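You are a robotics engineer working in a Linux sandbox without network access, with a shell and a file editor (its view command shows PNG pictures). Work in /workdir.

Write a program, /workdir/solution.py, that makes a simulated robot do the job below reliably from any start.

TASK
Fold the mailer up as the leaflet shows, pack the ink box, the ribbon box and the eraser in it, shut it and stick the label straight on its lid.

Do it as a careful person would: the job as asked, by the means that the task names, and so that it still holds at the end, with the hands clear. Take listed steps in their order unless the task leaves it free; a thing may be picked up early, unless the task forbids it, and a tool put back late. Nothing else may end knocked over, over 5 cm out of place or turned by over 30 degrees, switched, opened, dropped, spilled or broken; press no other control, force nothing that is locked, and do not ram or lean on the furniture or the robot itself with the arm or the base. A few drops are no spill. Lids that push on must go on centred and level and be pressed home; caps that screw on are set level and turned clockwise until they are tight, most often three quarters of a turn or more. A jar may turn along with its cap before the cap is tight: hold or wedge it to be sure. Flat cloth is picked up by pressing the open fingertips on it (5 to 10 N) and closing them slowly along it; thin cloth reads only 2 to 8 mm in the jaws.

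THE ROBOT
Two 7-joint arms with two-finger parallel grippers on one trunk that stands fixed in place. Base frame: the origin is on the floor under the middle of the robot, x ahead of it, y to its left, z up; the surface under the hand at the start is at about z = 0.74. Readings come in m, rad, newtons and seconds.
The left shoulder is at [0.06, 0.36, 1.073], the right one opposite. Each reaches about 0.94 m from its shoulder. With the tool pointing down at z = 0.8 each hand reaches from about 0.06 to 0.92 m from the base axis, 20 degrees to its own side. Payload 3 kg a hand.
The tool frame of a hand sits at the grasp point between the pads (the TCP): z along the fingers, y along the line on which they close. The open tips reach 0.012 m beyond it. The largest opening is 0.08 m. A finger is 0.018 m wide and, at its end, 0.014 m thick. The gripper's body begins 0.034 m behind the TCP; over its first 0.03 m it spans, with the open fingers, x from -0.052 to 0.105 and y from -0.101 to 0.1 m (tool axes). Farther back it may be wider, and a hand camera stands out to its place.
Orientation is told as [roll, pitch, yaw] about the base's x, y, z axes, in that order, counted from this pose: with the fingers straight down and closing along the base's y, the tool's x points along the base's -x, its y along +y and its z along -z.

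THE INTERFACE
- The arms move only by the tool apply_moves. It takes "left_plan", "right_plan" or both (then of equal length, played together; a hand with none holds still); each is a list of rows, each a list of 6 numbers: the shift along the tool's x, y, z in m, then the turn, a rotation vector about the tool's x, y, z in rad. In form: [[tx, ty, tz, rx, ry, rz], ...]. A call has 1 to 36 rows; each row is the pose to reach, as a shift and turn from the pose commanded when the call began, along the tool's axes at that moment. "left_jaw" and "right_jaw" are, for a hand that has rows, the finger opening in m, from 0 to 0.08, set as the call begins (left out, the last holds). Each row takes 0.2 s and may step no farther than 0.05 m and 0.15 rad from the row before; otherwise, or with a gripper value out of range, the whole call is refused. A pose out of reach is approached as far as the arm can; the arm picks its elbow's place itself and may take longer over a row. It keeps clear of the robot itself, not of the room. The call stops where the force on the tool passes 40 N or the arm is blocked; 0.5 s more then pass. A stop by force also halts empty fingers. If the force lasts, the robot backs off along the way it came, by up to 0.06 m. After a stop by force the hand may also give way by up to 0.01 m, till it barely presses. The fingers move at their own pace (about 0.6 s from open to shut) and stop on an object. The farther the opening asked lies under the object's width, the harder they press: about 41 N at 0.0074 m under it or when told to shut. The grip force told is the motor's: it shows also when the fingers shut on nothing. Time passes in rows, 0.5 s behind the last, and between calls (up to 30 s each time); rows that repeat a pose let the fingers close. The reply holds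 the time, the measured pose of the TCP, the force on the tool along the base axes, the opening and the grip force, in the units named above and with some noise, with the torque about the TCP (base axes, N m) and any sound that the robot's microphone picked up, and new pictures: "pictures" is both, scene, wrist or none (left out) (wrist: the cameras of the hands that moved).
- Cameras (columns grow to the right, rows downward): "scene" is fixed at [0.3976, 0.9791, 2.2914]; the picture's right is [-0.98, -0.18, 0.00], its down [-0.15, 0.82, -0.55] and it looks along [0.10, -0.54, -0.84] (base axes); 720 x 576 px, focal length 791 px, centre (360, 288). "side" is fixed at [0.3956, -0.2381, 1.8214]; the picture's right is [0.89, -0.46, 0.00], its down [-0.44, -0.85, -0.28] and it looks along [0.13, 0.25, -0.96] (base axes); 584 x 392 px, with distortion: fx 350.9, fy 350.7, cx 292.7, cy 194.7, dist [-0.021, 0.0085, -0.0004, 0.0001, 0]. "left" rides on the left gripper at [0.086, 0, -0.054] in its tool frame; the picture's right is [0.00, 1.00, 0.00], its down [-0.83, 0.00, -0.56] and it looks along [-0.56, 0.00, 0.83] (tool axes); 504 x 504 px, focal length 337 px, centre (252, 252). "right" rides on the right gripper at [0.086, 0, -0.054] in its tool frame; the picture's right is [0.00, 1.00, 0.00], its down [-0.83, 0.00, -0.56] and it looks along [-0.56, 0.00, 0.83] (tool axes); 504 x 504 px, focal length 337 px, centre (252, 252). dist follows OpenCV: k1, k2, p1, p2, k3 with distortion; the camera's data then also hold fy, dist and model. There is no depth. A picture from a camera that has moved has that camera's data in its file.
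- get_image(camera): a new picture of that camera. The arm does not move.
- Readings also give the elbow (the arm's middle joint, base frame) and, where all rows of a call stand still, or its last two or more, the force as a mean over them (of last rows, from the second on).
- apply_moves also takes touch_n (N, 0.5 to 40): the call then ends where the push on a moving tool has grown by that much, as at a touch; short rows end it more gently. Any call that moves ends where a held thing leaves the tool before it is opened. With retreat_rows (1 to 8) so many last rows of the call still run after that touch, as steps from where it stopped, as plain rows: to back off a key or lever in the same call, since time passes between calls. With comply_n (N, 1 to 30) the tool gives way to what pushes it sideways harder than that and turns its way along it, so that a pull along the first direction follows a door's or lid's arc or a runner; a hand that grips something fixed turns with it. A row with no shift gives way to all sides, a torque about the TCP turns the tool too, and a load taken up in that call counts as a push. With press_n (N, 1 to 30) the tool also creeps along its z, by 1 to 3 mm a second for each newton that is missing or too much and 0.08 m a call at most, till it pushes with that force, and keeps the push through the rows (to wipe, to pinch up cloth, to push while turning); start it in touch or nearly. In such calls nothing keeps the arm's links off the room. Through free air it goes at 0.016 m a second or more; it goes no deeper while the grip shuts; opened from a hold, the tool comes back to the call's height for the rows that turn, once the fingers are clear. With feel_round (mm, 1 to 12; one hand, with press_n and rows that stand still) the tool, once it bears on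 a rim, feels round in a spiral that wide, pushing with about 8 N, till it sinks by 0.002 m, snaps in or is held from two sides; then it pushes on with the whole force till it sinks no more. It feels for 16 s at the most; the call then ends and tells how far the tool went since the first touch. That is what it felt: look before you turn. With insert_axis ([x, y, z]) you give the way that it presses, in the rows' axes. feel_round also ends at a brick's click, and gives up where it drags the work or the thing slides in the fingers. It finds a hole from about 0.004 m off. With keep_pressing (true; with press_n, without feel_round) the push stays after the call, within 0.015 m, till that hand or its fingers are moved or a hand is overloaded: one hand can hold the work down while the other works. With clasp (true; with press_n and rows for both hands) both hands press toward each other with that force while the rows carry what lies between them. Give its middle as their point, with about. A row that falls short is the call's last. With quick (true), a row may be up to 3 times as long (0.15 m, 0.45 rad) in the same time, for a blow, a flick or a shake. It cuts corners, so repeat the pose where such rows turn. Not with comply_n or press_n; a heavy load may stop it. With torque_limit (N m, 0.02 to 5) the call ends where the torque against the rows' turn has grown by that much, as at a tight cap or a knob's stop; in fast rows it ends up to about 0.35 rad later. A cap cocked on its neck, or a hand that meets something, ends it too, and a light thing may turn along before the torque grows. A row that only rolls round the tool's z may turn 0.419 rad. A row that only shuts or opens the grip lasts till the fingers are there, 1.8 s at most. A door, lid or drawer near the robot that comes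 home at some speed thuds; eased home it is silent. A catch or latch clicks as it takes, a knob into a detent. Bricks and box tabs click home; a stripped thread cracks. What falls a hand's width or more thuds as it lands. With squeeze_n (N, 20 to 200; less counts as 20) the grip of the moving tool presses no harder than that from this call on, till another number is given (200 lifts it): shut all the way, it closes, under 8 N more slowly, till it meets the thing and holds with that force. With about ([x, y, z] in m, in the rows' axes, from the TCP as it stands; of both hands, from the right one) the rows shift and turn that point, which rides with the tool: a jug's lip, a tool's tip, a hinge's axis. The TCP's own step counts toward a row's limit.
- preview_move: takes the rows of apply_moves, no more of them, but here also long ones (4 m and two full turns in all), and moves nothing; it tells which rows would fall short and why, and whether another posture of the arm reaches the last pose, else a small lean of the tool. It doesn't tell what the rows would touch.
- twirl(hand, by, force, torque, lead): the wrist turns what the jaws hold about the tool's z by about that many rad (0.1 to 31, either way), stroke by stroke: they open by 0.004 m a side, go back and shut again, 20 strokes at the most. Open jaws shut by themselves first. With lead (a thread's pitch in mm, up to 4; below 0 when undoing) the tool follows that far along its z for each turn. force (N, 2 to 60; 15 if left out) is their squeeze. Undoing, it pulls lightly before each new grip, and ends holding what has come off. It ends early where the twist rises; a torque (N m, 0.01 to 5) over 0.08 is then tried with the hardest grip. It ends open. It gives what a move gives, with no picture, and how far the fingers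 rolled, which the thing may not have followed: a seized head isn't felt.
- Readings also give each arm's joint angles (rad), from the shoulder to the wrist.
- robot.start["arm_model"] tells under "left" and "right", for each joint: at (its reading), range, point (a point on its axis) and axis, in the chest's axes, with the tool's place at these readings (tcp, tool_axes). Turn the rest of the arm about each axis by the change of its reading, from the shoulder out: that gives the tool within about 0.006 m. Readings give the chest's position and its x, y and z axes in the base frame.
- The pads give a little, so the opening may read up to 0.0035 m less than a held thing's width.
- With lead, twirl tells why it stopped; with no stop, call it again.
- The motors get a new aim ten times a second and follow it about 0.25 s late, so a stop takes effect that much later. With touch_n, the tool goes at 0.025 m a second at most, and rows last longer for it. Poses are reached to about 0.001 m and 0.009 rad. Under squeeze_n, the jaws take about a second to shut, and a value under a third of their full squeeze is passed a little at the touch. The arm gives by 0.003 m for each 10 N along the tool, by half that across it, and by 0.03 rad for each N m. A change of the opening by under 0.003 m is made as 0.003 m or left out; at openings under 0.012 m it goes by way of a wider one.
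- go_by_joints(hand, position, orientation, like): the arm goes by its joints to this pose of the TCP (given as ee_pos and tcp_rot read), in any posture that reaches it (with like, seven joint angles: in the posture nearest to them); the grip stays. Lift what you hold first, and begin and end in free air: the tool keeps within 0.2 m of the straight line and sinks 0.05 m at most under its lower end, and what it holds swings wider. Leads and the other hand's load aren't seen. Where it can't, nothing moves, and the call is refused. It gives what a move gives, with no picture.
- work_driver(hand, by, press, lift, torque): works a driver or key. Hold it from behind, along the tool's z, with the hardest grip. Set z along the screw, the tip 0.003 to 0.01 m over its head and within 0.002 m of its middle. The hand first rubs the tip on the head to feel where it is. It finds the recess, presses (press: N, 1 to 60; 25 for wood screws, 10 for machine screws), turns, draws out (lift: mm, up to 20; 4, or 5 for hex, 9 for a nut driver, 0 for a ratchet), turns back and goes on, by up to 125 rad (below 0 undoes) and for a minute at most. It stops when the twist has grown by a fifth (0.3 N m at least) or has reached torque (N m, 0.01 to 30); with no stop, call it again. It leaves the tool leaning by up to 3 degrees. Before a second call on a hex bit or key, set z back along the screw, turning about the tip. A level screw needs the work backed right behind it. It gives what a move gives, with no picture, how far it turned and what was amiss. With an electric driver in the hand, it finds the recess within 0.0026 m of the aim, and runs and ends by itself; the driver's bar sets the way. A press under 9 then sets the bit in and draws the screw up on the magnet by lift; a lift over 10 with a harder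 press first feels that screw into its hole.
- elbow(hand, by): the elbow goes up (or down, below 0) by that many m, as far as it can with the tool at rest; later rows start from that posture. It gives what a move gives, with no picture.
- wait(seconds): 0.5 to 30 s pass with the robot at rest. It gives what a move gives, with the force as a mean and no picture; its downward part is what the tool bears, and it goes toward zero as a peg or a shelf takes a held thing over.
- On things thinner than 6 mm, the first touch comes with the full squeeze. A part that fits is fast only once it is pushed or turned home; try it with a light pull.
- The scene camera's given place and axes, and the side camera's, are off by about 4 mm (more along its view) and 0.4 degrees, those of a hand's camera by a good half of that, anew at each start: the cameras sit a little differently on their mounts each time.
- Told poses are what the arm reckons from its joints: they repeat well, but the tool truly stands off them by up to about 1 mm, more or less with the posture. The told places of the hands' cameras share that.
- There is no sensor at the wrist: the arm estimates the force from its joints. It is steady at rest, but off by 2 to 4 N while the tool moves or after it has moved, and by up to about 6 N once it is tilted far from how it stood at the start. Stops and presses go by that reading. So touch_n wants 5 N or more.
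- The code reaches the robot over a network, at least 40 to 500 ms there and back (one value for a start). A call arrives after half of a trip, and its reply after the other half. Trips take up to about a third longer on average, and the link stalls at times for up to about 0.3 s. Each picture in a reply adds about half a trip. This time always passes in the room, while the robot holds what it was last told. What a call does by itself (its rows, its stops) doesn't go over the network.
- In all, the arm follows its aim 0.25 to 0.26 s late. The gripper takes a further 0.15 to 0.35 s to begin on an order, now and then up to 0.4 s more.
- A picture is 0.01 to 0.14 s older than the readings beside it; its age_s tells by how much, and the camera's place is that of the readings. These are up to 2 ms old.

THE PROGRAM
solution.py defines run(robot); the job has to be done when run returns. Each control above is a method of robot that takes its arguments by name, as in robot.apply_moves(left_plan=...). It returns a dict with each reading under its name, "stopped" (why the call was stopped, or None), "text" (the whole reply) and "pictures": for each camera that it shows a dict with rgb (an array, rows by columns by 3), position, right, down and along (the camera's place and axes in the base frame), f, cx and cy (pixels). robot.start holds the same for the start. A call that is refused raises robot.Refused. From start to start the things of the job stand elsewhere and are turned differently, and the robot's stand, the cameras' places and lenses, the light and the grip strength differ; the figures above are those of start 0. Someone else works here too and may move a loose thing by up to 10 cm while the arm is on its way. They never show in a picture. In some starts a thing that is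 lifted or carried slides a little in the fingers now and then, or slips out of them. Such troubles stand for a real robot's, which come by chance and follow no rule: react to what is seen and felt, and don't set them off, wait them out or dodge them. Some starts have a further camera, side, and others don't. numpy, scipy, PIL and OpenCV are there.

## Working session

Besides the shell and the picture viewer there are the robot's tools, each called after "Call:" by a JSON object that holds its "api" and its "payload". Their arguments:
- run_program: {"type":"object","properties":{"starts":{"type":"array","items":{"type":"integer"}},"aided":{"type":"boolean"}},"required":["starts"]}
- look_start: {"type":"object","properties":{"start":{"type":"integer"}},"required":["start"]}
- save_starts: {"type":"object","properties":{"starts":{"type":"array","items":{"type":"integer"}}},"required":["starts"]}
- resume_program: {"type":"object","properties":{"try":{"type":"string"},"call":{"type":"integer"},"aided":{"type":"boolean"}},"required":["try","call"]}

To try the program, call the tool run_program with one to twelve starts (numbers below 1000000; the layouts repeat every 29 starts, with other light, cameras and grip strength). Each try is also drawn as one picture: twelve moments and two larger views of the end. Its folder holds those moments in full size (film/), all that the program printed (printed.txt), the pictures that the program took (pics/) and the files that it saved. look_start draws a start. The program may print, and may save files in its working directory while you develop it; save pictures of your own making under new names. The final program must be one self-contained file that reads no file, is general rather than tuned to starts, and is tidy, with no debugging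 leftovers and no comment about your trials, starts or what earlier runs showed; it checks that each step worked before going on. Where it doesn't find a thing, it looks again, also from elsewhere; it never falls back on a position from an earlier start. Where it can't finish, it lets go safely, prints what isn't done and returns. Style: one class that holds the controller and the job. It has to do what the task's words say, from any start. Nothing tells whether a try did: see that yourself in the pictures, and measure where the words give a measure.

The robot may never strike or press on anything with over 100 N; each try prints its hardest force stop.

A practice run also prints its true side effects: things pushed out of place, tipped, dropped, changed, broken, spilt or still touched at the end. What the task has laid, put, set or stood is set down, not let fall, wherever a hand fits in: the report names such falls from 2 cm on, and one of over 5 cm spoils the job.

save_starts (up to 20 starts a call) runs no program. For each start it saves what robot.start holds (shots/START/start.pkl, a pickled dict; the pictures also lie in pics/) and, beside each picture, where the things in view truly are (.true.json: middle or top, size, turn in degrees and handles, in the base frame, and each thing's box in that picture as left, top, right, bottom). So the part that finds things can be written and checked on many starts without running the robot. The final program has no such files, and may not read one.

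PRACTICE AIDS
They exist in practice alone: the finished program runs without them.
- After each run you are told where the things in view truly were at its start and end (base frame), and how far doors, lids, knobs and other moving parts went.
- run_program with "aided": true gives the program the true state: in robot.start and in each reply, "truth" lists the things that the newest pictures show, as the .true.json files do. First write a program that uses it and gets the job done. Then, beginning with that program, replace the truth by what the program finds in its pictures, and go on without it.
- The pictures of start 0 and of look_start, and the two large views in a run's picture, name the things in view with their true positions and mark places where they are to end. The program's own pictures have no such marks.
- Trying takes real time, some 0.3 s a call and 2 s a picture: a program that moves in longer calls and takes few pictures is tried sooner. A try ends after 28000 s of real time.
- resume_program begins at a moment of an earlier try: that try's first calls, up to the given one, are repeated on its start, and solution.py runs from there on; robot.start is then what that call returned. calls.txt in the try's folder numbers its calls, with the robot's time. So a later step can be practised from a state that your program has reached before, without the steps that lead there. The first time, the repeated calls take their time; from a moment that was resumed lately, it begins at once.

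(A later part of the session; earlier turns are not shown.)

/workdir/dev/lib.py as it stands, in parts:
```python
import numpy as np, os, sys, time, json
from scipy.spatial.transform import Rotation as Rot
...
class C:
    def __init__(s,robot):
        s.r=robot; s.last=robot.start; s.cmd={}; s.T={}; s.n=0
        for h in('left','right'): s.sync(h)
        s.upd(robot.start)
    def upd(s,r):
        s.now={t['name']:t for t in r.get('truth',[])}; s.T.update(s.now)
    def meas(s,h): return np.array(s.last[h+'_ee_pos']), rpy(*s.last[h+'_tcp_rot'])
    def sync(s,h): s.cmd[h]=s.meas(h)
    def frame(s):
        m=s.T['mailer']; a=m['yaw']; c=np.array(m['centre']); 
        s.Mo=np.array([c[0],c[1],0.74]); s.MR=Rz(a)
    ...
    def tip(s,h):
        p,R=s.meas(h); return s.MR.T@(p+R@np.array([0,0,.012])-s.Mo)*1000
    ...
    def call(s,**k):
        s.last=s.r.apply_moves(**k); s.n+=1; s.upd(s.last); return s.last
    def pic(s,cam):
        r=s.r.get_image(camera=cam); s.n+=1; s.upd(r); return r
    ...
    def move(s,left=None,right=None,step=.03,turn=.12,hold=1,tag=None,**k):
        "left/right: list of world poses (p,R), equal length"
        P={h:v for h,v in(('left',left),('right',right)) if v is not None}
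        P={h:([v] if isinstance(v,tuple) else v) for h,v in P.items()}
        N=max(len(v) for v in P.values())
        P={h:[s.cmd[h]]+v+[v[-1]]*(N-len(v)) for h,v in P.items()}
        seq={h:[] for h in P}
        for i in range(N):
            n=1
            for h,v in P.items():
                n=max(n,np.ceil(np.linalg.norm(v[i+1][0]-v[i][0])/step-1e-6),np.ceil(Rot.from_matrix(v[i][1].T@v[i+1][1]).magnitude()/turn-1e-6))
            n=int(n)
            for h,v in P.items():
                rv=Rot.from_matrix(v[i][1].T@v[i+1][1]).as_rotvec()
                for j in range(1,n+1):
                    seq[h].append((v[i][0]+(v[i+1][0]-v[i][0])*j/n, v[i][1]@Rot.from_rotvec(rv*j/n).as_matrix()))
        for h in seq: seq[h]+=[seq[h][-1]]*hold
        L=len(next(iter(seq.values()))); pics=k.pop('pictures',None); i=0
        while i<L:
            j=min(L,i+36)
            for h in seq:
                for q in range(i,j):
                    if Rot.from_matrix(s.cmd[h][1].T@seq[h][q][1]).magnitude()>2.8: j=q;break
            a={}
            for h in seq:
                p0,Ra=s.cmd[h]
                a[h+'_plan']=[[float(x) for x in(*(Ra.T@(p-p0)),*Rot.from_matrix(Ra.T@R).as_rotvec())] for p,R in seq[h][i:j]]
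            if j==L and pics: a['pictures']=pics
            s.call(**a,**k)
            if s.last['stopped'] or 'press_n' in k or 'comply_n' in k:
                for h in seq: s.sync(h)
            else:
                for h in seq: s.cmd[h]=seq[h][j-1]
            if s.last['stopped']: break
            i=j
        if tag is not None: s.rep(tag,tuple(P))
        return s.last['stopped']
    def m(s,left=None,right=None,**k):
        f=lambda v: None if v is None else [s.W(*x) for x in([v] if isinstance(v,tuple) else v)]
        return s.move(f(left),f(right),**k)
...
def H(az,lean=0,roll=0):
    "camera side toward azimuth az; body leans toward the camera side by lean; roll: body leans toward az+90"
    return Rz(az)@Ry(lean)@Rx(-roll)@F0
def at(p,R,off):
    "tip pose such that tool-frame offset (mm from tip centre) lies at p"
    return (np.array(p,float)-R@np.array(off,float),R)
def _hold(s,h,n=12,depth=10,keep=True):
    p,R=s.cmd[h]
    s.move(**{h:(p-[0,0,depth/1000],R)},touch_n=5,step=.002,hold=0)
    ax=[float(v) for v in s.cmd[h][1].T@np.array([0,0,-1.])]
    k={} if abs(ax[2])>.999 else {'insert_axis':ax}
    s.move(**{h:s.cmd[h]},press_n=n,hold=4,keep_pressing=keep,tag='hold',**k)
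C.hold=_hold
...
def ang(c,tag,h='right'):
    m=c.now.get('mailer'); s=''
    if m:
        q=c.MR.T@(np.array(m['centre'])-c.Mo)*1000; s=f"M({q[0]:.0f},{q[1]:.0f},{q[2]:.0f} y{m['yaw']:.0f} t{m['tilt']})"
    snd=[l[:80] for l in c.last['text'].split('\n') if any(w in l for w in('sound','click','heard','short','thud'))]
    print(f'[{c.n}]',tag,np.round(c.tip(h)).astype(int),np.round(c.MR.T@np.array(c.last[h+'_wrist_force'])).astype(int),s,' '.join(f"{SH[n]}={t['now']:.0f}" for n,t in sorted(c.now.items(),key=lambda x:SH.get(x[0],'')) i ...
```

```bash
cd /workdir
cat > dev/model.py <<'E'
import numpy as np, cv2
from scipy.spatial.transform import Rotation as Rot
D=np.pi/180
def mir(p): return p+[(-x,y) for x,y in p[::-1]]
P={'base':(None,None,None,mir([(93.3,-51.5),(93.3,51.5)])),
 'F':('base',(0,-51.5),(0,-1),mir([(90,-51.5),(90,-107.5),(11,-107.5),(7,-99),(0,-96.5)])),
 'B':('base',(0,51.5),(0,1),mir([(90,51.5),(90,108.3)])),
 'lid':('B',(0,108.3),(0,1),mir([(82,108.3),(82,208)])),
 'tuck':('lid',(0,208),(0,1),mir([(76.5,208),(76.5,236),(71,250),(56.5,256)]))}
for n,s in(('L',-1),('R',1)):
    ear=[(90,105),(113,103.5),(136,89),(136,58),(132.5,54),(90,54)]
    P[n+'fe']=('F',(s*90,0),(s,0),[(s*x,-y) for x,y in ear]); P[n+'be']=('B',(s*90,0),(s,0),[(s*x,y) for x,y in ear])
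    P[n+'w']=('lid',(s*82,0),(s,0),[(s*x,y) for x,y in[(82,110.5),(100,117),(115,131),(128.5,153),(128.5,183),(82,199)]])
    q=lambda a,b,w0,w1:[(s*a,-w0),(s*b,-w1),(s*b,w1),(s*a,w0)]
    P[n+'o']=('base',(s*93.3,0),(s,0),q(93.3,150.4,52.5,52.5)); P[n+'t']=(n+'o',(s*150.4,0),(s,0),q(150.4,157.1,50,50)); P[n+'i']=(n+'t',(s*157.1,0),(s,0),q(157.1,210,48.5,45))
def frames(A):
    T={}
    for n,(par,hp,out,poly) in P.items():
        if par is None: T[n]=np.eye(4); continue
        ax=np.cross([*out,0],[0,0,1]); R=Rot.from_rotvec(ax*A.get(n,0)*D).as_matrix(); p=np.array([*hp,1.5])
        M=np.eye(4); M[:3,:3]=R; M[:3,3]=p-R@p; T[n]=T[par]@M
    return T
def pt(A,n,x,y,z=1.5): return (frames(A)[n]@[x,y,z,1])[:3]
def polys(A):
    T=frames(A); return {n:np.array([(T[n]@[x,y,1.5,1])[:3] for x,y in P[n][3]]) for n in P}
def hand(tip,R,op):
    "boxes in tool frame relative to the tip (z negative = up)"
    o=op/2; B={'palm':(-25,25,-101,101,-113,-47),'hous':(-52,-25,-18,18,-99,-59),'cam':(72,105,-17,17,-88,-52),'l7':(-42,42,-42,42,-260,-113)}
    for s in(1,-1):
        B['tip%d'%s]=(-9,9,*sorted((s*o,s*(o+14))),-18,0); B['fin%d'%s]=(-10,10,*sorted((s*o,s*(o+22))),-47,-18)
    return {k:(np.array(tip,float),R,np.array(v,float).reshape(3,2)) for k,v in B.items()}
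def corners(b):
    t,R,v=b; return np.array([t+R@[x,y,z] for x in v[0] for y in v[1] for z in v[2]])
def bdist(b,pts):
    t,R,v=b; q=(pts-t)@R; d=np.maximum(v[:,0]-q,q-v[:,1])
    return (np.linalg.norm(np.maximum(d,0),axis=1)+np.minimum(d.max(1),0)).min()
def samp(poly,n=9):
    c=poly.mean(0); E=np.concatenate([np.linspace(a,b,max(2,int(np.linalg.norm(a-b)/4))) for a,b in zip(poly,np.roll(poly,1,0))])
    return np.concatenate([c+(E-c)*f for f in np.linspace(.1,1,n)])
def bsamp(b):
    t,R,v=b; g=np.stack(np.meshgrid(*[np.linspace(*w,max(2,int((w[1]-w[0])/8))) for w in v]),-1).reshape(-1,3); return t+g@R.T
def near(A,hands,lim=4):
    out=[]; S={n:samp(p) for n,p in polys(A).items()}
    for hn,Hh in hands.items():
        for k,b in Hh.items():
            z=corners(b)[:,2].min()
            if z<lim and k[:3]!='tip': out.append(f'{hn}.{k}-table{z:.0f}')
            for n,s in S.items():
                d=bdist(b,s)-1.5
                if d<lim: out.append(f'{hn}.{k}-{n}:{d:.0f}')
    if len(hands)==2:
        a,b=hands.values()
        d=min((bdist(x,bsamp(y)),k,l) for k,x in a.items() for l,y in b.items())
        if d[0]<12: out.append('HH %.0f %s %s'%d)
    return out
def draw(A,hands,views=((0,0),(-90,0),(-50,35)),S=1.0,W=400,Hh=300):
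    ims=[]
    for az,el in views:
        v=np.array([np.cos(az*D)*np.cos(el*D),np.sin(az*D)*np.cos(el*D),np.sin(el*D)]); r=np.array([-np.sin(az*D),np.cos(az*D),0]); u=np.cross(v,r)
        im=np.full((Hh,W,3),255,np.uint8); c=np.array([0,40,90]); F=[]
        for n,p in polys(A).items(): F.append((p,(90,150,200)))
        for hn,h in hands.items():
            for b in h.values():
                C=corners(b)
                for f in((0,1,3,2),(4,5,7,6),(0,1,5,4),(2,3,7,6),(0,2,6,4),(1,3,7,5)): F.append((C[list(f)],(230,200,200) if hn[0]=='l' else (200,230,200)))
        for p,col in sorted(F,key=lambda f:f[0].mean(0)@v):
            q=np.int32(np.c_[W/2+S*(p-c)@r,Hh/2-S*(p-c)@u]); cv2.fillPoly(im,[q],col); cv2.polylines(im,[q],True,(0,0,0))
        for n,p in polys(A).items(): cv2.polylines(im,[np.int32(np.c_[W/2+S*(p-c)@r,Hh/2-S*(p-c)@u])],True,(0,0,160))
        ims.append(im)
    return np.hstack(ims)
E
```

```text
(no output)
```

```bash
cd /workdir; python3 - <<'E'
import re
s=open('dev/lib.py').read()
s=s.replace("""            if s.last['stopped'] or 'press_n' in k or 'comply_n' in k:""","""            if 'out of reach' in s.last['text']:
                print([l for l in s.last['text'].split('\\n') if 'out of reach' in l][0][:300]); raise SystemExit
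            if s.last['stopped'] or 'press_n' in k or 'comply_n' in k:""")
s=s.replace("hold=4,keep_pressing=keep,tag='hold',**k)","hold=4,keep_pressing=keep,**k)")
s=s.replace("""    print(f'[{c.n}]',tag,""","""    for n,t in c.now.items():
        if n=='mailer lid' and 'mailer back wall' not in c.now:
            q=c.MR.T@(np.array(t['pivot'])-np.array(m['centre'] if m else c.Mo))*1000; s+=f" B~{np.degrees(np.arctan2(q[2]+.5,q[1]-51.5)):.0f}"
    print(f'[{c.n}]',tag,""")
s=s.replace("(c.last['stopped'] or '')[8:90]","short(c.last['stopped'])")
s+='''
def short(t):
    if not t: return ''
    if 'as much as was asked' in t: return 'touch'
    return 'STOP '+t[8:100]
'''
open('dev/lib.py','w').write(s)
E
cat > dev/steps.py <<'E'
from lib import *
import model
def cs(a): return np.cos(a*D),np.sin(a*D)
def see_all(c):
    c.m(left=([-110,70,300],H(-90,-30)),right=([150,70,300],H(-90,-30)),left_jaw=0,right_jaw=0,pictures='both')
def press(c,h,p,R,n=20,via=[]):
    c.m(**{h:via+[([p[0],p[1],60],R),([p[0],p[1],p[2]+7],R)],h+'_jaw':0}); c.hold(h,n)
def up(c,h,dz=.06):
    p,R=c.meas(h); c.sync(h); c.move(**{h:(p+[0,0,dz],R)})
def lift(c,h,hinge,az,L,via=[]):
    "raise a flat flap to ~60 deg. returns pose function"
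    o=np.array([*cs(az),0]); hp=np.array([*hinge,0.]); R=H(az)
    P=lambda u,z,lean=0: at(hp+o*u+[0,0,z],H(az,lean),[-9,0,0])
    c.m(**{h:via+[P(L+7,70),P(L+7,6)],h+'_jaw':0})
    c.m(**{h:P(L+7,-4)},touch_n=5,step=.002,hold=0); z=c.tip(h)[2]+.5
    c.m(**{h:P(L+5,z)})
    c.m(**{h:P(L-6,z)},touch_n=6,step=.0015,hold=0); u=(c.tip(h)-hp)@o-9; ang(c,'edge u-L=%.1f'%(u-L),h)
    r=u-.5
    c.m(**{h:[P(r*cs(a)[0],z+r*cs(a)[1]) for a in range(0,36,4)]},step=.006,hold=0); ang(c,'32',h)
    c.m(**{h:[P(u+6,22),P(u+6,z+.5)]+[P((r+.5)*cs(a)[0],z+r*cs(a)[1]-8) for a in range(12,66,4)]},step=.006); ang(c,'64',h)
    return lambda a,rho=32,lean=0: P(rho*cs(a)[0]+1.5*cs(a)[1],1.5+rho*cs(a)[1]-1.5*cs(a)[0],lean)
def tuck(c):
    press(c,'right',[45,128,3],H(-90,20))
    cor=lift(c,'left',(-40,208),90,48,via=[([-100,200,200],H(180))])
    c.m(left=[cor(a) for a in range(65,136,7)],step=.01,hold=2); ang(c,'tuck','left')
    c.m(left=[cor(a) for a in range(130,50,-15)]+[([-40,260,90],H(90))],step=.02); ang(c,'rel','left')
    up(c,'right')
def front(c):
    c.m(right=([60,-100,90],H(-90,10)))
    press(c,'left',[-55,30,3],H(90,20),via=[([-55,200,100],H(90,20))])
    cor=lift(c,'right',(45,-51.5),-90,56)
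    c.m(right=[cor(a,np.interp(a,[90,170],[38,24]),np.interp(a,[65,100],[0,15])) for a in range(65,171,7)],step=.01,hold=2); ang(c,'front','right')
    c.hold('right',22); ang(c,'held','right')
    up(c,'left',.1)
def back(c):
    x=-45; R=H(180); 
    def g(b,l,r=0):
        p=np.array([x,51.5,1.5])+56.8*np.array([0,*cs(b)])+99.7*np.array([0,*cs(b+l)])
        d=p-[x,51.5,1.5]; p=p+d/np.linalg.norm(d)*r
        return (p+[0,0,22],R)
    c.m(left=[([x,150,110],H(135)),([x,218,110],R),([x,218,24],R)],left_jaw=.06)
    c.m(left=g(0,0),left_jaw=0,hold=3); ang(c,'pinch o=%.1f'%(c.last['left_opening']*1e3),'left')
    for q in([(b,b*.5) for b in(5,10,20,30)],[(b,b*.5) for b in(40,50,60)],[(b,b*.5) for b in(50,40,30,20,10,0)],[(5,-8),(10,-15.7),(20,-28),(30,-40)],[(45,-50),(60,-60),(75,-70),(90,-80)],[(105,-88),(120,-95),(135,-100),(150,-105),(160,-110)],[(140,-100),(120,-90),(100,-70),(80,-50)]):
        c.m(left=[g(*v) for v in q],step=.012); ang(c,str(q[-1]),'left')
    c.m(left=g(80,-50),left_jaw=.05,hold=3); up(c,'left',.05); up(c,'right',.1); ang(c,'free','left')
E
cat > solution.py <<'E'
import sys; sys.path.insert(0,'/workdir/dev')
from steps import *
def run(robot):
    c=C(robot); c.frame(); see_all(c)
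    tuck(c); front(c); back(c)
E
```

```text
(no output)
```

Call:
{"api": "run_program", "payload": {"starts": [16], "aided": true}}

```text
start 16: the program ran to its end; ended at 95 s after 40 calls; force stops 1, the hardest at 40 N; side effects: none; picture: runs/013_start16/film.png
truly, at the start (base frame, m): mailer middle [0.454, -0.014, 0.741], turned -85.0 degrees; ink box middle [0.584, 0.256, 0.749], turned -146.0 degrees; mailer inside top [0.458, -0.014, 0.743], turned -85.0 degrees; ribbon box middle [0.611, 0.391, 0.748], turned 67.0 degrees; eraser middle [0.57, -0.343, 0.748], turned -16.0 degrees; label middle [0.652, -0.262, 0.799], turned -79.0 degrees; label feeder middle [0.689, -0.254, 0.775], turned -79.0 degrees; mailer right lid wing middle [0.621, -0.103, 0.741], turned to 0.0 degrees (shut 90.0, open 0.0); mailer right back ear middle [0.542, -0.12, 0.741], turned to 0.0 degrees (shut 90.0, open 0.0); mailer right inner wall middle [0.469, -0.198, 0.741], turned to -0.0 degrees (shut 90.0, open 0.0); mailer left lid wing middle [0.604, 0.101, 0.741], turned to 0.0 degrees (shut 90.0, open 0.0); mailer right wall top middle [0.467, -0.168, 0.741], turned to -0.0 degrees (shut 90.0, open 0.0); leaflet middle [0.882, -0.057, 0.873], turned -95.0 degrees; mailer left back ear middle [0.523, 0.104, 0.741], turned to 0.0 degrees (shut 90.0, open 0.0); mailer right outer wall middle [0.464, -0.136, 0.741], turned to -0.0 degrees (shut 90.0, open 0.0); mailer left inner wall middle [0.439, 0.17, 0.741], turned to -0.0 degrees (shut 90.0, open 0.0)
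truly, at the end (base frame, m): mailer middle [0.462, -0.014, 0.742], turned -84.0 degrees; ink box middle [0.584, 0.256, 0.749], turned -146.0 degrees; mailer inside top [0.466, -0.014, 0.743], turned -84.0 degrees; ribbon box middle [0.611, 0.391, 0.748], turned 67.0 degrees; eraser middle [0.57, -0.343, 0.748], turned -16.0 degrees; label middle [0.652, -0.262, 0.799], turned -79.0 degrees; mailer front wall middle [0.383, -0.022, 0.742], turned to 0.1 degrees (shut 90.0, open 0.0); mailer right front ear middle [0.396, -0.134, 0.742], turned to 0.0 degrees (shut 90.0, open 0.0); mailer right outer wall middle [0.475, -0.135, 0.742], turned to 0.0 degrees (shut 90.0, open 0.0); mailer right wall top middle [0.478, -0.167, 0.742], turned to -0.0 degrees (shut 90.0, open 0.0); mailer back wall middle [0.542, -0.005, 0.742], turned to -0.0 degrees (shut 90.0, open 0.0); mailer right back ear middle [0.552, -0.117, 0.742], turned to 0.2 degrees (shut 90.0, open 0.0); mailer right inner wall middle [0.481, -0.198, 0.742], turned to -0.0 degrees (shut 90.0, open 0.0); mailer left front ear middle [0.372, 0.089, 0.742], turned to 0.0 degrees (shut 90.0, open 0.0); mailer lid middle [0.619, 0.003, 0.742], turned to -0.0 degrees (shut 90.0, open 0.0); mailer left lid wing middle [0.609, 0.105, 0.742], turned to 0.1 degrees (shut 90.0, open 0.0)
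truly, parts that move: mailer right lid wing turns from 90 (shut) to 0 (open) degrees: 0 at the start, 0 to 0.5 on the way, 0.5 at the end; mailer right back ear turns from 90 (shut) to 0 (open) degrees: 0 at the start, 0 to 0.3 on the way, 0.2 at the end; mailer right inner wall turns from 90 (shut) to 0 (open) degrees: -0 at the start, -0 to -0 on the way, -0 at the end; mailer left lid wing turns from 90 (shut) to 0 (open) degrees: 0 at the start, 0 to 0.1 on the way, 0.1 at the end; mailer right wall top turns from 90 (shut) to 0 (open) degrees: -0 at the start, -0 to -0 on the way, -0 at the end; mailer left back ear turns from 90 (shut) to 0 (open) degrees: 0 at the start, 0 to 0.1 on the way, 0 at the end; mailer right outer wall turns from 90 (shut) to 0 (open) degrees: -0 at the start, -0 to -0 on the way, 0 at the end; mailer left inner wall turns from 90 (shut) to 0 (open) degrees: -0 at the start, -0 to -0 on the way, -0 at the end
[9] edge u-L=2.8 [-40 268   1] [ 1 -1 -1] M(1,-0,2 y-85 t0) tuck=1 touch
[10] 32 [-40 260  27] [ 2 -1  0] M(1,-0,2 y-85 t0) tuck=1 
[11] 64 [-39 240  38] [ 0 -1  0] M(1,-0,2 y-85 t0)  
[12] tuck [-40 196  26] [ 1  0 -1] M(1,-0,2 y-85 t0)  
[13] rel [-39 260  89] [ 1 -2  0] M(1,-0,2 y-85 t0)  
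[22] edge u-L=-6.5 [  45 -110    2] [ 0 -1 -1] M(2,6,2 y-84 t0)  
[23] 32 [  45 -102   28] [ 0 -1  0] M(1,8,2 y-84 t0)  
[24] 64 [ 45 -82  38] [ 1 -2 -1] M(2,8,2 y-84 t0)  
[25] front [ 45 -36   6] [1 0 3] M(2,8,1 y-84 t0)  
[27] held [ 45 -36   6] [ 6 -2 22] M(1,8,2 y-84 t0)  
[30] pinch o=0.0 [-45 208  23] [ 1 -1  0] M(1,8,2 y-84 t0)  
[31] (30, 15.0) [-45 171 122] [ 0  0 -1] M(1,8,2 y-84 t0)  
[32] (60, 30.0) [-45  80 172] [1 0 0] M(1,8,2 y-84 t0)  
[33] (0, 0.0) [-45 208  23] [ 0 -1  0] M(1,8,2 y-84 t0)  
[34] (30, -40) [-45 198  34] [0 0 0] M(1,8,2 y-84 t0)  
[35] (90, -80) [-45 150  98] [1 1 0] M(1,8,2 y-84 t0)  
[36] (160, -110) [-45  62 120] [ 0 -1  1] M(1,8,2 y-84 t0)  
[37] (80, -50) [-45 148 129] [ 0 -1  0] M(1,8,2 y-84 t0)  
[40] free [-45 148 179] [ 0 -1 -1] M(1,8,2 y-84 t0)
```

```bash
cd /workdir; python3 - <<'E'
s=open('dev/lib.py').read()
s=s.replace("""        s.last=s.r.apply_moves(**k); s.n+=1; s.upd(s.last); return s.last""","""        s.last=s.r.apply_moves(**k); s.n+=1; s.upd(s.last); s.log(k); return s.last
    def log(s,k):
        o=f"[{s.n}] "+' '.join(f"{a}={v if 'plan' not in a else len(v)}" for a,v in k.items())
        if hasattr(s,'MR'):
            for h in('left','right'): o+=f" {h[0]}:{np.round(s.tip(h),1).tolist()} F{np.round(s.MR.T@np.array(s.last[h+'_wrist_force']),1).tolist()} o{s.last[h+'_opening']*1000:.1f}"
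        o+=' | '+' | '.join(l for l in s.last['text'].split('\\n') if not re.match(r'(clock|left|right|chest)[_: ]',l) or 'hand' in l)
        open('log.txt','a').write(o+'\\n')""")
s=s.replace("import numpy as np, os, sys, time, json","import numpy as np, os, sys, time, json, re")
open('dev/lib.py','w').write(s)
E
cat > solution.py <<'E'
import sys; sys.path.insert(0,'/workdir/dev')
from steps import *
def run(robot):
    c=C(robot); c.frame(); see_all(c)
    tuck(c); front(c)
E
```

```text
(no output)
```

Call:
{"api": "run_program", "payload": {"starts": [16], "aided": true}}

```text
start 16: the program ran to its end; ended at 66 s after 28 calls; force stops 1, the hardest at 40 N; side effects: mo box front is still touched; picture: runs/014_start16/film.png
truly, at the start (base frame, m): mailer middle [0.454, -0.014, 0.741], turned -85.0 degrees; ink box middle [0.584, 0.256, 0.749], turned -146.0 degrees; mailer inside top [0.458, -0.014, 0.743], turned -85.0 degrees; ribbon box middle [0.611, 0.391, 0.748], turned 67.0 degrees; eraser middle [0.57, -0.343, 0.748], turned -16.0 degrees; label middle [0.652, -0.262, 0.799], turned -79.0 degrees; label feeder middle [0.689, -0.254, 0.775], turned -79.0 degrees; mailer right lid wing middle [0.621, -0.103, 0.741], turned to 0.0 degrees (shut 90.0, open 0.0); mailer right back ear middle [0.542, -0.12, 0.741], turned to 0.0 degrees (shut 90.0, open 0.0); mailer right inner wall middle [0.469, -0.198, 0.741], turned to -0.0 degrees (shut 90.0, open 0.0); mailer left lid wing middle [0.604, 0.101, 0.741], turned to 0.0 degrees (shut 90.0, open 0.0); mailer right wall top middle [0.467, -0.168, 0.741], turned to -0.0 degrees (shut 90.0, open 0.0); leaflet middle [0.882, -0.057, 0.873], turned -95.0 degrees;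 mailer left back ear middle [0.523, 0.104, 0.741], turned to 0.0 degrees (shut 90.0, open 0.0); mailer right outer wall middle [0.464, -0.136, 0.741], turned to -0.0 degrees (shut 90.0, open 0.0); mailer left inner wall middle [0.439, 0.17, 0.741], turned to -0.0 degrees (shut 90.0, open 0.0)
truly, at the end (base frame, m): mailer middle [0.462, -0.014, 0.742], turned -84.0 degrees; ink box middle [0.584, 0.256, 0.749], turned -146.0 degrees; mailer inside top [0.466, -0.013, 0.743], turned -84.0 degrees; ribbon box middle [0.611, 0.391, 0.748], turned 67.0 degrees; eraser middle [0.57, -0.343, 0.748], turned -16.0 degrees; label middle [0.652, -0.262, 0.799], turned -79.0 degrees; mailer front wall middle [0.383, -0.022, 0.741], turned to 0.1 degrees (shut 90.0, open 0.0); mailer right front ear middle [0.395, -0.133, 0.742], turned to 0.0 degrees (shut 90.0, open 0.0); mailer right outer wall middle [0.474, -0.135, 0.742], turned to 0.0 degrees (shut 90.0, open 0.0); mailer right wall top middle [0.478, -0.167, 0.742], turned to -0.0 degrees (shut 90.0, open 0.0); mailer back wall middle [0.542, -0.006, 0.742], turned to 0.0 degrees (shut 90.0, open 0.0); mailer left outer wall middle [0.45, 0.108, 0.742], turned to 0.0 degrees (shut 90.0, open 0.0); mailer left back ear middle [0.529, 0.106, 0.742], turned to 0.1 degrees (shut 90.0, open 0.0); mailer right back ear middle [0.552, -0.117, 0.742], turned to 0.2 degrees (shut 90.0, open 0.0); mailer right inner wall middle [0.481, -0.198, 0.742], turned to -0.0 degrees (shut 90.0, open 0.0); mailer left wall top middle [0.446, 0.139, 0.742], turned to -0.0 degrees (shut 90.0, open 0.0)
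truly, parts that move: mailer right lid wing turns from 90 (shut) to 0 (open) degrees: 0 at the start, 0 to 0.4 on the way, 0.4 at the end; mailer right back ear turns from 90 (shut) to 0 (open) degrees: 0 at the start, 0 to 0.2 on the way, 0.2 at the end; mailer right inner wall turns from 90 (shut) to 0 (open) degrees: -0 at the start, -0 to -0 on the way, -0 at the end; mailer left lid wing turns from 90 (shut) to 0 (open) degrees: 0 at the start, 0 to 0.1 on the way, 0.1 at the end; mailer right wall top turns from 90 (shut) to 0 (open) degrees: -0 at the start, -0 to -0 on the way, -0 at the end; mailer left back ear turns from 90 (shut) to 0 (open) degrees: 0 at the start, 0 to 0.1 on the way, 0.1 at the end; mailer right outer wall turns from 90 (shut) to 0 (open) degrees: -0 at the start, -0 to -0 on the way, 0 at the end; mailer left inner wall turns from 90 (shut) to 0 (open) degrees: -0 at the start, -0 to -0 on the way, -0 at the end
[9] edge u-L=3.0 [-40 268   1] [2 0 0] M(1,-0,2 y-85 t0)  touch
[10] 32 [-40 260  28] [ 1 -2  0] M(1,-0,2 y-85 t0)  
[11] 64 [-40 240  39] [-1 -1  1] M(1,-0,2 y-85 t0) tuck=1 
[12] tuck [-40 195  25] [0 0 0] M(1,-0,2 y-85 t0) tuck=1 
[13] rel [-40 260  90] [ 1 -1 -1] M(1,-0,2 y-85 t0) tuck=1 
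[22] edge u-L=-6.3 [  45 -110    1] [-1 -1  0] M(1,6,1 y-84 t0)  
[23] 32 [  45 -102   27] [ 1  0 -1] M(1,8,1 y-84 t0)  
[24] 64 [ 45 -82  38] [ 1 -1 -1] M(1,8,1 y-84 t0)  
[25] front [ 45 -37   6] [0 1 4] M(1,8,1 y-84 t0)  
[27] held [ 45 -37   6] [ 5 -3 24] M(1,8,2 y-84 t0)
```

```bash
cd /workdir; d=$(ls -d runs/* | tail -1); ls $d; sed -n '3,10p;16,23p' $d/log.txt | cut -c1-520
```

```text
calls.txt
film
film.png
log.txt
pics
printed.txt
solution.py
[3] right_plan=5 touch_n=5 l:[-110.2, 69.7, 300.2] F[2.1, -1.7, -2.7] o0.0 r:[45.1, 128.4, 6.8] F[0.2, 0.7, 0.1] o0.0 | stopped in row 4 (right hand): the force on the tool changed by as much as was asked; the commanded pose now lies on the row's line, as far along as the tool got
[4] right_plan=5 press_n=20 keep_pressing=True insert_axis=[0.33819667724779123, -0.0018821496504460005, 0.9410735704562352] l:[-110.3, 69.2, 300.4] F[2.0, -1.6, -2.6] o0.0 r:[45.0, 128.6, 6.4] F[5.3, -3.9, 18.6] o0.0 | 
[5] left_plan=24 left_jaw=0 l:[-57.8, 250.8, 107.8] F[1.8, -0.7, 0.2] o0.0 r:[44.8, 128.8, 6.4] F[3.9, -5.3, 20.9] o0.0 | 
[6] left_plan=8 left_jaw=0 l:[-41.4, 271.9, 6.5] F[0.4, 0.3, 0.2] o0.0 r:[44.8, 128.9, 6.4] F[4.0, -4.6, 20.2] o0.0 | 
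[7] left_plan=5 touch_n=5 l:[-41.7, 271.6, 0.4] F[0.0, -0.8, 0.2] o0.0 r:[44.8, 128.9, 6.4] F[4.0, -4.3, 20.2] o0.0 | stopped in row 5 (left hand): the force on the tool changed by as much as was asked; the commanded pose now lies on the row's line, as far along as the tool got
[8] left_plan=2 l:[-39.6, 270.4, 1.0] F[-0.1, -0.3, 1.2] o0.0 r:[44.7, 128.9, 6.4] F[4.0, -4.8, 20.6] o0.0 | 
[9] left_plan=8 touch_n=6 l:[-39.6, 268.0, 0.6] F[1.7, -0.3, -0.3] o0.0 r:[44.6, 128.6, 6.4] F[3.6, -5.3, 20.8] o0.0 | stopped in row 5 (left hand): the force on the tool changed by as much as was asked; the commanded pose now lies on the row's line, as far along as the tool got
[10] left_plan=9 l:[-40.0, 260.4, 27.5] F[1.2, -1.5, 0.0] o0.0 r:[44.2, 128.7, 6.7] F[3.7, -5.0, 20.3] o0.0 | 
[16] left_plan=12 left_jaw=0 l:[-55.1, 30.3, 10.5] F[0.2, -0.3, -2.8] o0.0 r:[59.9, -101.0, 80.7] F[-0.0, -0.4, 0.7] o0.0 | 
[17] left_plan=5 touch_n=5 l:[-54.9, 30.4, 6.5] F[0.7, 0.6, -1.5] o0.0 r:[59.8, -101.0, 80.7] F[0.2, -0.5, 0.4] o0.0 | stopped in row 4 (left hand): the force on the tool changed by as much as was asked; the commanded pose now lies on the row's line, as far along as the tool got
[18] left_plan=5 press_n=20 keep_pressing=True insert_axis=[0.34665254510807125, -1.734723475976807e-18, 0.9379936103034481] l:[-54.7, 30.5, 6.1] F[-4.0, -5.0, 18.1] o0.0 r:[59.8, -101.4, 80.9] F[-0.1, -0.6, 0.6] o0.0 | 
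[19] right_plan=6 right_jaw=0 l:[-54.3, 30.5, 6.3] F[1.2, -0.6, -1.2] o0.0 r:[45.6, -124.4, 1.4] F[-1.4, -0.2, -0.1] o7.0 | stops so far: 1, the hardest at 40 N | stopped in row 6 (right hand): the force on the tool passed its limit at 40 N (the readings are from after the stop); the commanded pose is now the measured one
[20] right_plan=3 touch_n=5 l:[-54.7, 30.5, 6.3] F[0.5, -0.2, -2.7] o0.0 r:[45.1, -124.6, 1.1] F[0.1, -1.1, 0.5] o0.0 | stops so far: 1, the hardest at 40 N | stopped in row 2 (right hand): the force on the tool changed by as much as was asked; the commanded pose now lies on the row's line, as far along as the tool got
[21] right_plan=2 l:[-54.6, 30.5, 6.3] F[0.5, 0.1, -2.7] o0.0 r:[45.8, -120.8, 1.2] F[-0.9, -0.9, -0.1] o0.0 | stops so far: 1, the hardest at 40 N
[22] right_plan=8 touch_n=6 l:[-54.6, 30.6, 6.3] F[0.5, -0.0, -2.9] o0.0 r:[45.1, -110.2, 1.2] F[-0.8, -0.6, 0.3] o0.0 | stops so far: 1, the hardest at 40 N
[23] right_plan=9 l:[-54.6, 30.5, 6.3] F[0.6, -0.3, -2.7] o0.0 r:[45.4, -101.7, 27.1] F[0.6, -0.3, -1.4] o0.0 | stops so far: 1, the hardest at 40 N
```

```bash
cd /workdir; python3 - <<'E'
s=open('dev/lib.py').read()
s=s.replace("""        L=len(next(iter(seq.values()))); pics""","""        for h in('left','right'):
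            if h+'_jaw' in k:
                if s.jaw.get(h)==k[h+'_jaw']: del k[h+'_jaw']
                else: s.jaw[h]=k[h+'_jaw']
        L=len(next(iter(seq.values()))); pics""")
s=s.replace("s.T={}; s.n=0","s.T={}; s.n=0; s.jaw={}")
s=s.replace("""            s.call(**a,**k)
""","""            s.call(**a,**k); k.pop('left_jaw',0); k.pop('right_jaw',0)
            if s.last['stopped'] and 'as was asked' not in s.last['stopped']: ang(s,'!!',list(seq)[0]); raise SystemExit
""")
open('dev/lib.py','w').write(s)
s=open('dev/steps.py').read()
s=s.replace("c.move(**{h:(p+[0,0,dz],R)})","c.move(**{h:(p+[0,0,dz],R)},hold=2); c.sync(h)")
s=s.replace("r=u-.5","r=u-2.5")
s=s.replace("c.m(**{h:via+[P(L+7,70),P(L+7,6)],h+'_jaw':0})","c.m(**{h:via+[P(L+9,70),P(L+9,15),P(L+9,6)],h+'_jaw':0})").replace("P(L+7,-4)","P(L+9,-4)").replace("P(L+5,z)","P(L+7,z)")
open('dev/steps.py','w').write(s)
E
cat > solution.py <<'E'
import sys; sys.path.insert(0,'/workdir/dev')
from steps import *
def run(robot):
    c=C(robot); c.frame(); see_all(c)
    tuck(c); front(c); back(c)
E
```

```text
(no output)
```

Call:
{"api": "run_program", "payload": {"starts": [16], "aided": true}}

```text
start 16: the program ran to its end; ended at 26 s after 11 calls; force stops 1, the hardest at 40 N; side effects: mo box lid is still touched; picture: runs/015_start16/film.png
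truly, at the start (base frame, m): mailer middle [0.454, -0.014, 0.741], turned -85.0 degrees; ink box middle [0.584, 0.256, 0.749], turned -146.0 degrees; mailer inside top [0.458, -0.014, 0.743], turned -85.0 degrees; ribbon box middle [0.611, 0.391, 0.748], turned 67.0 degrees; eraser middle [0.57, -0.343, 0.748], turned -16.0 degrees; label middle [0.652, -0.262, 0.799], turned -79.0 degrees; label feeder middle [0.689, -0.254, 0.775], turned -79.0 degrees; mailer right lid wing middle [0.621, -0.103, 0.741], turned to 0.0 degrees (shut 90.0, open 0.0); mailer right back ear middle [0.542, -0.12, 0.741], turned to 0.0 degrees (shut 90.0, open 0.0); mailer right inner wall middle [0.469, -0.198, 0.741], turned to -0.0 degrees (shut 90.0, open 0.0); mailer left lid wing middle [0.604, 0.101, 0.741], turned to 0.0 degrees (shut 90.0, open 0.0); mailer right wall top middle [0.467, -0.168, 0.741], turned to -0.0 degrees (shut 90.0, open 0.0); leaflet middle [0.882, -0.057, 0.873], turned -95.0 degrees; mailer left back ear middle [0.523, 0.104, 0.741], turned to 0.0 degrees (shut 90.0, open 0.0); mailer right outer wall middle [0.464, -0.136, 0.741], turned to -0.0 degrees (shut 90.0, open 0.0); mailer left inner wall middle [0.439, 0.17, 0.741], turned to -0.0 degrees (shut 90.0, open 0.0)
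truly, at the end (base frame, m): mailer middle [0.452, -0.017, 0.742], turned -84.0 degrees; ink box middle [0.584, 0.256, 0.749], turned -146.0 degrees; mailer inside top [0.456, -0.017, 0.743], turned -84.0 degrees; ribbon box middle [0.611, 0.391, 0.748], turned 67.0 degrees; eraser middle [0.57, -0.343, 0.748], turned -16.0 degrees; label middle [0.652, -0.262, 0.799], turned -79.0 degrees; mailer lid middle [0.609, 0.0, 0.741], turned to 0.1 degrees (shut 90.0, open 0.0); mailer tuck flap middle [0.684, 0.009, 0.742], turned to 0.1 degrees (shut 90.0, open 0.0); mailer back wall middle [0.532, -0.008, 0.742], turned to -0.1 degrees (shut 90.0, open 0.0); mailer right lid wing middle [0.621, -0.102, 0.742], turned to 0.5 degrees (shut 90.0, open 0.0); mailer right back ear middle [0.543, -0.12, 0.742], turned to 0.6 degrees (shut 90.0, open 0.0); mailer left lid wing middle [0.598, 0.102, 0.742], turned to 0.1 degrees (shut 90.0, open 0.0); mailer right outer wall middle [0.466, -0.139, 0.742], turned to 0.1 degrees (shut 90.0, open 0.0); mailer left back ear middle [0.518, 0.103, 0.742], turned to 0.1 degrees (shut 90.0, open 0.0); mailer right wall top middle [0.469, -0.17, 0.742], turned to -0.0 degrees (shut 90.0, open 0.0); mailer right inner wall middle [0.473, -0.201, 0.742], turned to -0.0 degrees (shut 90.0, open 0.0)
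truly, parts that move: mailer right lid wing turns from 90 (shut) to 0 (open) degrees: 0 at the start, 0 to 0.5 on the way, 0.5 at the end; mailer right back ear turns from 90 (shut) to 0 (open) degrees: 0 at the start, 0 to 0.6 on the way, 0.6 at the end; mailer right inner wall turns from 90 (shut) to 0 (open) degrees: -0 at the start, -0 to -0 on the way, -0 at the end; mailer left lid wing turns from 90 (shut) to 0 (open) degrees: 0 at the start, 0 to 0.1 on the way, 0.1 at the end; mailer right wall top turns from 90 (shut) to 0 (open) degrees: -0 at the start, -0 to -0 on the way, -0 at the end; mailer left back ear turns from 90 (shut) to 0 (open) degrees: 0 at the start, 0 to 0.1 on the way, 0.1 at the end; mailer right outer wall turns from 90 (shut) to 0 (open) degrees: -0 at the start, -0 to 0.1 on the way, 0.1 at the end; mailer left inner wall turns from 90 (shut) to 0 (open) degrees: -0 at the start, -0 to -0 on the way, -0 at the end
[9] edge u-L=2.6 [-40 268   1] [0 0 1] M(1,-0,2 y-85 t0) tuck=1 touch
[10] 32 [-40 259  27] [ 2 -1  0] M(2,-1,2 y-84 t0)  
[11] !! [-42 263  18] [ 1 -1  1] M(3,-2,2 y-84 t0)  STOP in row 15 (right hand): the force on the tool passed its limit at 40 N (the readings are fro
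```

```bash
cd /workdir; d=$(ls -d runs/* | tail -1); sed -n '4,12p' $d/log.txt | cut -c1-200
cat > solution.py <<'E'
import sys; sys.path.insert(0,'/workdir/dev')
from steps import *
def run(robot):
    c=C(robot); c.frame(); see_all(c)
    R=H(-90,20)
    c.m(right=[([45,128,60],R),([45,128,11],R)])
    c.m(right=([45,128,0],R),touch_n=5,step=.002,hold=0); p=c.tip('right'); ang(c,'t')
    for d in(2,4,6):
        c.m(right=(p-[0,0,d],R),step=.002,hold=3); print(d,np.round(c.tip('right'),1),np.round(c.MR.T@c.last['right_wrist_force'],1))
    R=H(90)
    c.m(left=[([-100,200,200],H(180)),([-40,274,60],R),([-40,274,15],R),([-40,274,6],R)])
    c.m(left=([-40,274,-4],R),touch_n=5,step=.002,hold=0); z=c.tip('left')[2]+.5
    for y in(271,268,267,266,265,264,263,262,261):
        c.m(left=([-40,y,z],R),hold=3); print(y,np.round(c.tip('left'),1),np.round(c.MR.T@c.last['left_wrist_force'],1),np.round(c.tip('right'),1),np.round(c.MR.T@c.last['right_wrist_force'],1))
    for dz in (2,4,7,10):
        c.m(left=([-40,261,z+dz],R),hold=3,step=.002); ang(c,'up','left')
    c.pic('left')
E
```

```text
[4] right_plan=5 press_n=20 keep_pressing=True insert_axis=[0.34195826345027663, 0.0028191411940178684, 0.9397109121964049] l:[-110.2, 69.0, 300.4] F[1.4, -0.7, -2.6] o0.0 r:[44.0, 128.5, 6.4] F[5.0, 
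[5] left_plan=24 l:[-57.9, 252.5, 107.9] F[0.2, -0.8, 0.0] o0.0 r:[43.9, 128.7, 6.4] F[5.1, -7.3, 21.2] o0.0 | 
[6] left_plan=8 l:[-40.9, 273.0, 6.4] F[0.9, 0.4, 0.0] o0.0 r:[43.8, 128.7, 6.4] F[4.5, -5.4, 19.4] o0.0 | 
[7] left_plan=5 touch_n=5 l:[-40.9, 273.0, 0.5] F[0.7, -0.3, 0.0] o0.0 r:[43.8, 128.7, 6.4] F[4.6, -5.3, 19.3] o0.0 | stopped in row 5 (left hand): the force on the tool changed by as much as was aske
[8] left_plan=2 l:[-39.4, 272.6, 1.0] F[-0.6, -0.6, 1.1] o0.0 r:[43.8, 128.7, 6.4] F[3.8, -3.9, 19.6] o0.0 | 
[9] left_plan=9 touch_n=6 l:[-40.0, 267.6, 0.5] F[0.2, -0.4, 1.2] o0.0 r:[43.7, 128.4, 6.4] F[3.4, -4.2, 19.7] o0.0 | stopped in row 6 (left hand): the force on the tool changed by as much as was aske
[10] left_plan=9 l:[-39.9, 258.7, 26.6] F[1.8, -0.7, 0.2] o0.0 r:[43.4, 128.0, 6.6] F[3.2, -4.9, 19.8] o0.0 | 
[11] left_plan=23 l:[-42.0, 262.6, 18.0] F[0.8, -1.1, 0.6] o0.0 r:[43.3, 127.3, 7.2] F[4.6, -1.6, 12.3] o4.7 | stops so far: 1, the hardest at 40 N | stopped in row 15 (right hand): the force on the t
```

Call:
{"api": "run_program", "payload": {"starts": [16], "aided": true}}

```text
start 16: the program ran to its end; ended at 39 s after 23 calls; force stops 0; side effects: mo box lid is still touched; picture: runs/016_start16/film.png
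truly, at the start (base frame, m): mailer middle [0.454, -0.014, 0.741], turned -85.0 degrees; ink box middle [0.584, 0.256, 0.749], turned -146.0 degrees; mailer inside top [0.458, -0.014, 0.743], turned -85.0 degrees; ribbon box middle [0.611, 0.391, 0.748], turned 67.0 degrees; eraser middle [0.57, -0.343, 0.748], turned -16.0 degrees; label middle [0.652, -0.262, 0.799], turned -79.0 degrees; label feeder middle [0.689, -0.254, 0.775], turned -79.0 degrees; mailer right lid wing middle [0.621, -0.103, 0.741], turned to 0.0 degrees (shut 90.0, open 0.0); mailer right back ear middle [0.542, -0.12, 0.741], turned to 0.0 degrees (shut 90.0, open 0.0); mailer right inner wall middle [0.469, -0.198, 0.741], turned to -0.0 degrees (shut 90.0, open 0.0); mailer left lid wing middle [0.604, 0.101, 0.741], turned to 0.0 degrees (shut 90.0, open 0.0); mailer right wall top middle [0.467, -0.168, 0.741], turned to -0.0 degrees (shut 90.0, open 0.0); leaflet middle [0.882, -0.057, 0.873], turned -95.0 degrees; mailer left back ear middle [0.523, 0.104, 0.741], turned to 0.0 degrees (shut 90.0, open 0.0); mailer right outer wall middle [0.464, -0.136, 0.741], turned to -0.0 degrees (shut 90.0, open 0.0); mailer left inner wall middle [0.439, 0.17, 0.741], turned to -0.0 degrees (shut 90.0, open 0.0)
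truly, at the end (base frame, m): mailer middle [0.448, -0.018, 0.742], turned -84.0 degrees; ink box middle [0.584, 0.256, 0.749], turned -146.0 degrees; mailer inside top [0.452, -0.017, 0.743], turned -84.0 degrees; ribbon box middle [0.611, 0.391, 0.748], turned 67.0 degrees; eraser middle [0.57, -0.343, 0.748], turned -16.0 degrees; label middle [0.652, -0.262, 0.799], turned -79.0 degrees; mailer lid middle [0.606, -0.002, 0.741], turned to 0.0 degrees (shut 90.0, open 0.0); mailer tuck flap middle [0.68, 0.006, 0.742], turned to 0.0 degrees (shut 90.0, open 0.0); mailer back wall middle [0.528, -0.01, 0.741], turned to -0.0 degrees (shut 90.0, open 0.0); mailer right lid wing middle [0.617, -0.104, 0.742], turned to 0.2 degrees (shut 90.0, open 0.0); mailer right back ear middle [0.538, -0.122, 0.742], turned to 0.1 degrees (shut 90.0, open 0.0); mailer left lid wing middle [0.596, 0.101, 0.742], turned to 0.0 degrees (shut 90.0, open 0.0); mailer right outer wall middle [0.461, -0.139, 0.742], turned to 0.0 degrees (shut 90.0, open 0.0); mailer left back ear middle [0.515, 0.102, 0.742], turned to 0.0 degrees (shut 90.0, open 0.0); mailer right wall top middle [0.464, -0.171, 0.742], turned to -0.0 degrees (shut 90.0, open 0.0); mailer right inner wall middle [0.467, -0.202, 0.742], turned to -0.0 degrees (shut 90.0, open 0.0)
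truly, parts that move: mailer right lid wing turns from 90 (shut) to 0 (open) degrees: 0 at the start, 0 to 0.2 on the way, 0.2 at the end; mailer right back ear turns from 90 (shut) to 0 (open) degrees: 0 at the start, 0 to 0.1 on the way, 0.1 at the end; mailer right inner wall turns from 90 (shut) to 0 (open) degrees: -0 at the start, -0 to -0 on the way, -0 at the end; mailer left lid wing turns from 90 (shut) to 0 (open) degrees: 0 at the start, 0 to 0 on the way, 0 at the end; mailer right wall top turns from 90 (shut) to 0 (open) degrees: -0 at the start, -0 to -0 on the way, -0 at the end; mailer left back ear turns from 90 (shut) to 0 (open) degrees: 0 at the start, 0 to 0 on the way, 0 at the end; mailer right outer wall turns from 90 (shut) to 0 (open) degrees: -0 at the start, -0 to -0 on the way, 0 at the end; mailer left inner wall turns from 90 (shut) to 0 (open) degrees: -0 at the start, -0 to -0 on the way, -0 at the end
[3] t [ 44 128   7] [0 0 0] M(0,0,2 y-85 t0)  touch
2 [ 44.4 127.8   6.7] [0.6 0.1 3.7]
4 [ 44.4 127.9   6.6] [ 1.9 -1.2  7.9]
6 [ 44.4 127.9   6.6] [ 2.7 -2.5 12.1]
271 [-40.  270.9   0.4] [ 0.5 -0.4  0.4] [ 44.3 127.9   6.8] [-0.2  0.3  0.4]
268 [-39.7 267.9   0.5] [0.  1.6 0.9] [ 44.3 127.9   6.8] [0.  0.1 0.5]
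267 [-39.9 266.7   0.4] [0.7 0.6 0.4] [ 44.3 128.    6.8] [0.  0.4 0.4]
266 [-39.3 266.    0.6] [0.  1.5 0.2] [ 44.3 127.9   6.9] [0.1 0.2 0.4]
265 [-39.8 264.7   0.6] [0.9 0.5 1.3] [ 44.3 127.9   6.8] [0.1 0.2 0.2]
264 [-39.5 263.9   0.6] [0.4 1.4 1.7] [ 44.3 128.    6.9] [0.3 0.2 0.3]
263 [-39.7 262.6   0.3] [1.4 1.  1.3] [ 44.3 127.9   6.8] [0.1 0.2 0.5]
262 [-39.7 262.6   0.3] [1.7 0.9 1.4] [ 44.3 127.9   6.8] [0.  0.1 0.4]
261 [-40.  261.1   0.3] [0.7 0.6 1.2] [ 44.3 127.9   6.8] [0.1 0.3 0.4]
[19] up [-40 261   2] [2 0 0] M(3,-6,2 y-84 t0)  
[20] up [-40 261   4] [2 1 0] M(3,-6,2 y-84 t0)  
[21] up [-40 261   7] [ 1  0 -1] M(3,-6,2 y-84 t0)  
[22] up [-40 261  10] [ 0  0 -1] M(3,-6,2 y-84 t0)
```

```bash
cd /workdir; python3 - <<'E'
s=open('dev/lib.py').read()
s=s.replace("""        N=max(len(v) for v in P.values())
""","""        for h in s.held:
            if h not in P: P[h]=[s.cmd[h]]
        N=max(len(v) for v in P.values())
""")
s=s.replace("s.jaw={}","s.jaw={}; s.held=set()")
s=s.replace("""                for h in seq: s.sync(h)
""","""                for h in seq:
                    if h not in s.held or s.last['stopped'] and 'as was asked' not in s.last['stopped']: s.sync(h)
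""")
s+='''
def _hold2(s,h,n=20,depth=10):
    p,R=s.cmd[h]
    s.move(**{h:(p-[0,0,depth/1000],R)},touch_n=5,step=.002,hold=0)
    p,R=s.cmd[h]; f0=np.array(s.last[h+'_wrist_force']); s.held.add(h)
    s.move(**{h:(p-[0,0,n/2000],R)},step=.003,hold=2)
    f=np.array(s.last[h+'_wrist_force'])-f0; p=s.cmd[h][0]
    s.move(**{h:(p+np.array([f[0]/5000,f[1]/5000,(f[2]-n)/2000]),R)},step=.003,hold=2)
C.hold=_hold2
'''
open('dev/lib.py','w').write(s)
s=open('dev/steps.py').read()
s=s.replace("p,R=c.meas(h); c.sync(h); c.move(**{h:(p+[0,0,dz],R)},hold=2); c.sync(h)","p,R=c.cmd[h]; c.move(**{h:(p+[0,0,dz],R)},hold=2); c.held.discard(h)")
open('dev/steps.py','w').write(s)
E
cat > solution.py <<'E'
import sys; sys.path.insert(0,'/workdir/dev')
from steps import *
def run(robot):
    c=C(robot); c.frame(); see_all(c)
    press(c,'right',[45,128,3],H(-90,20)); ang(c,'held')
    R=H(90)
    c.m(left=[([-100,200,200],H(180)),([-40,274,60],R),([-40,274,15],R),([-40,274,6],R)])
    c.m(left=([-40,274,-4],R),touch_n=5,step=.002,hold=0); z=c.tip('left')[2]+.5
    for y in(271,268,267,266,265,264,263,262,261):
        c.m(left=([-40,y,z],R),hold=3); print(y,np.round(c.tip('left'),1),np.round(c.MR.T@c.last['left_wrist_force'],1),np.round(c.tip('right'),1),np.round(c.MR.T@c.last['right_wrist_force'],1))
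    for dz in (2,4,7,10):
        c.m(left=([-40,261,z+dz],R),hold=3,step=.002); ang(c,'up','left')
    c.pic('left')
E
```

```text
(no output)
```

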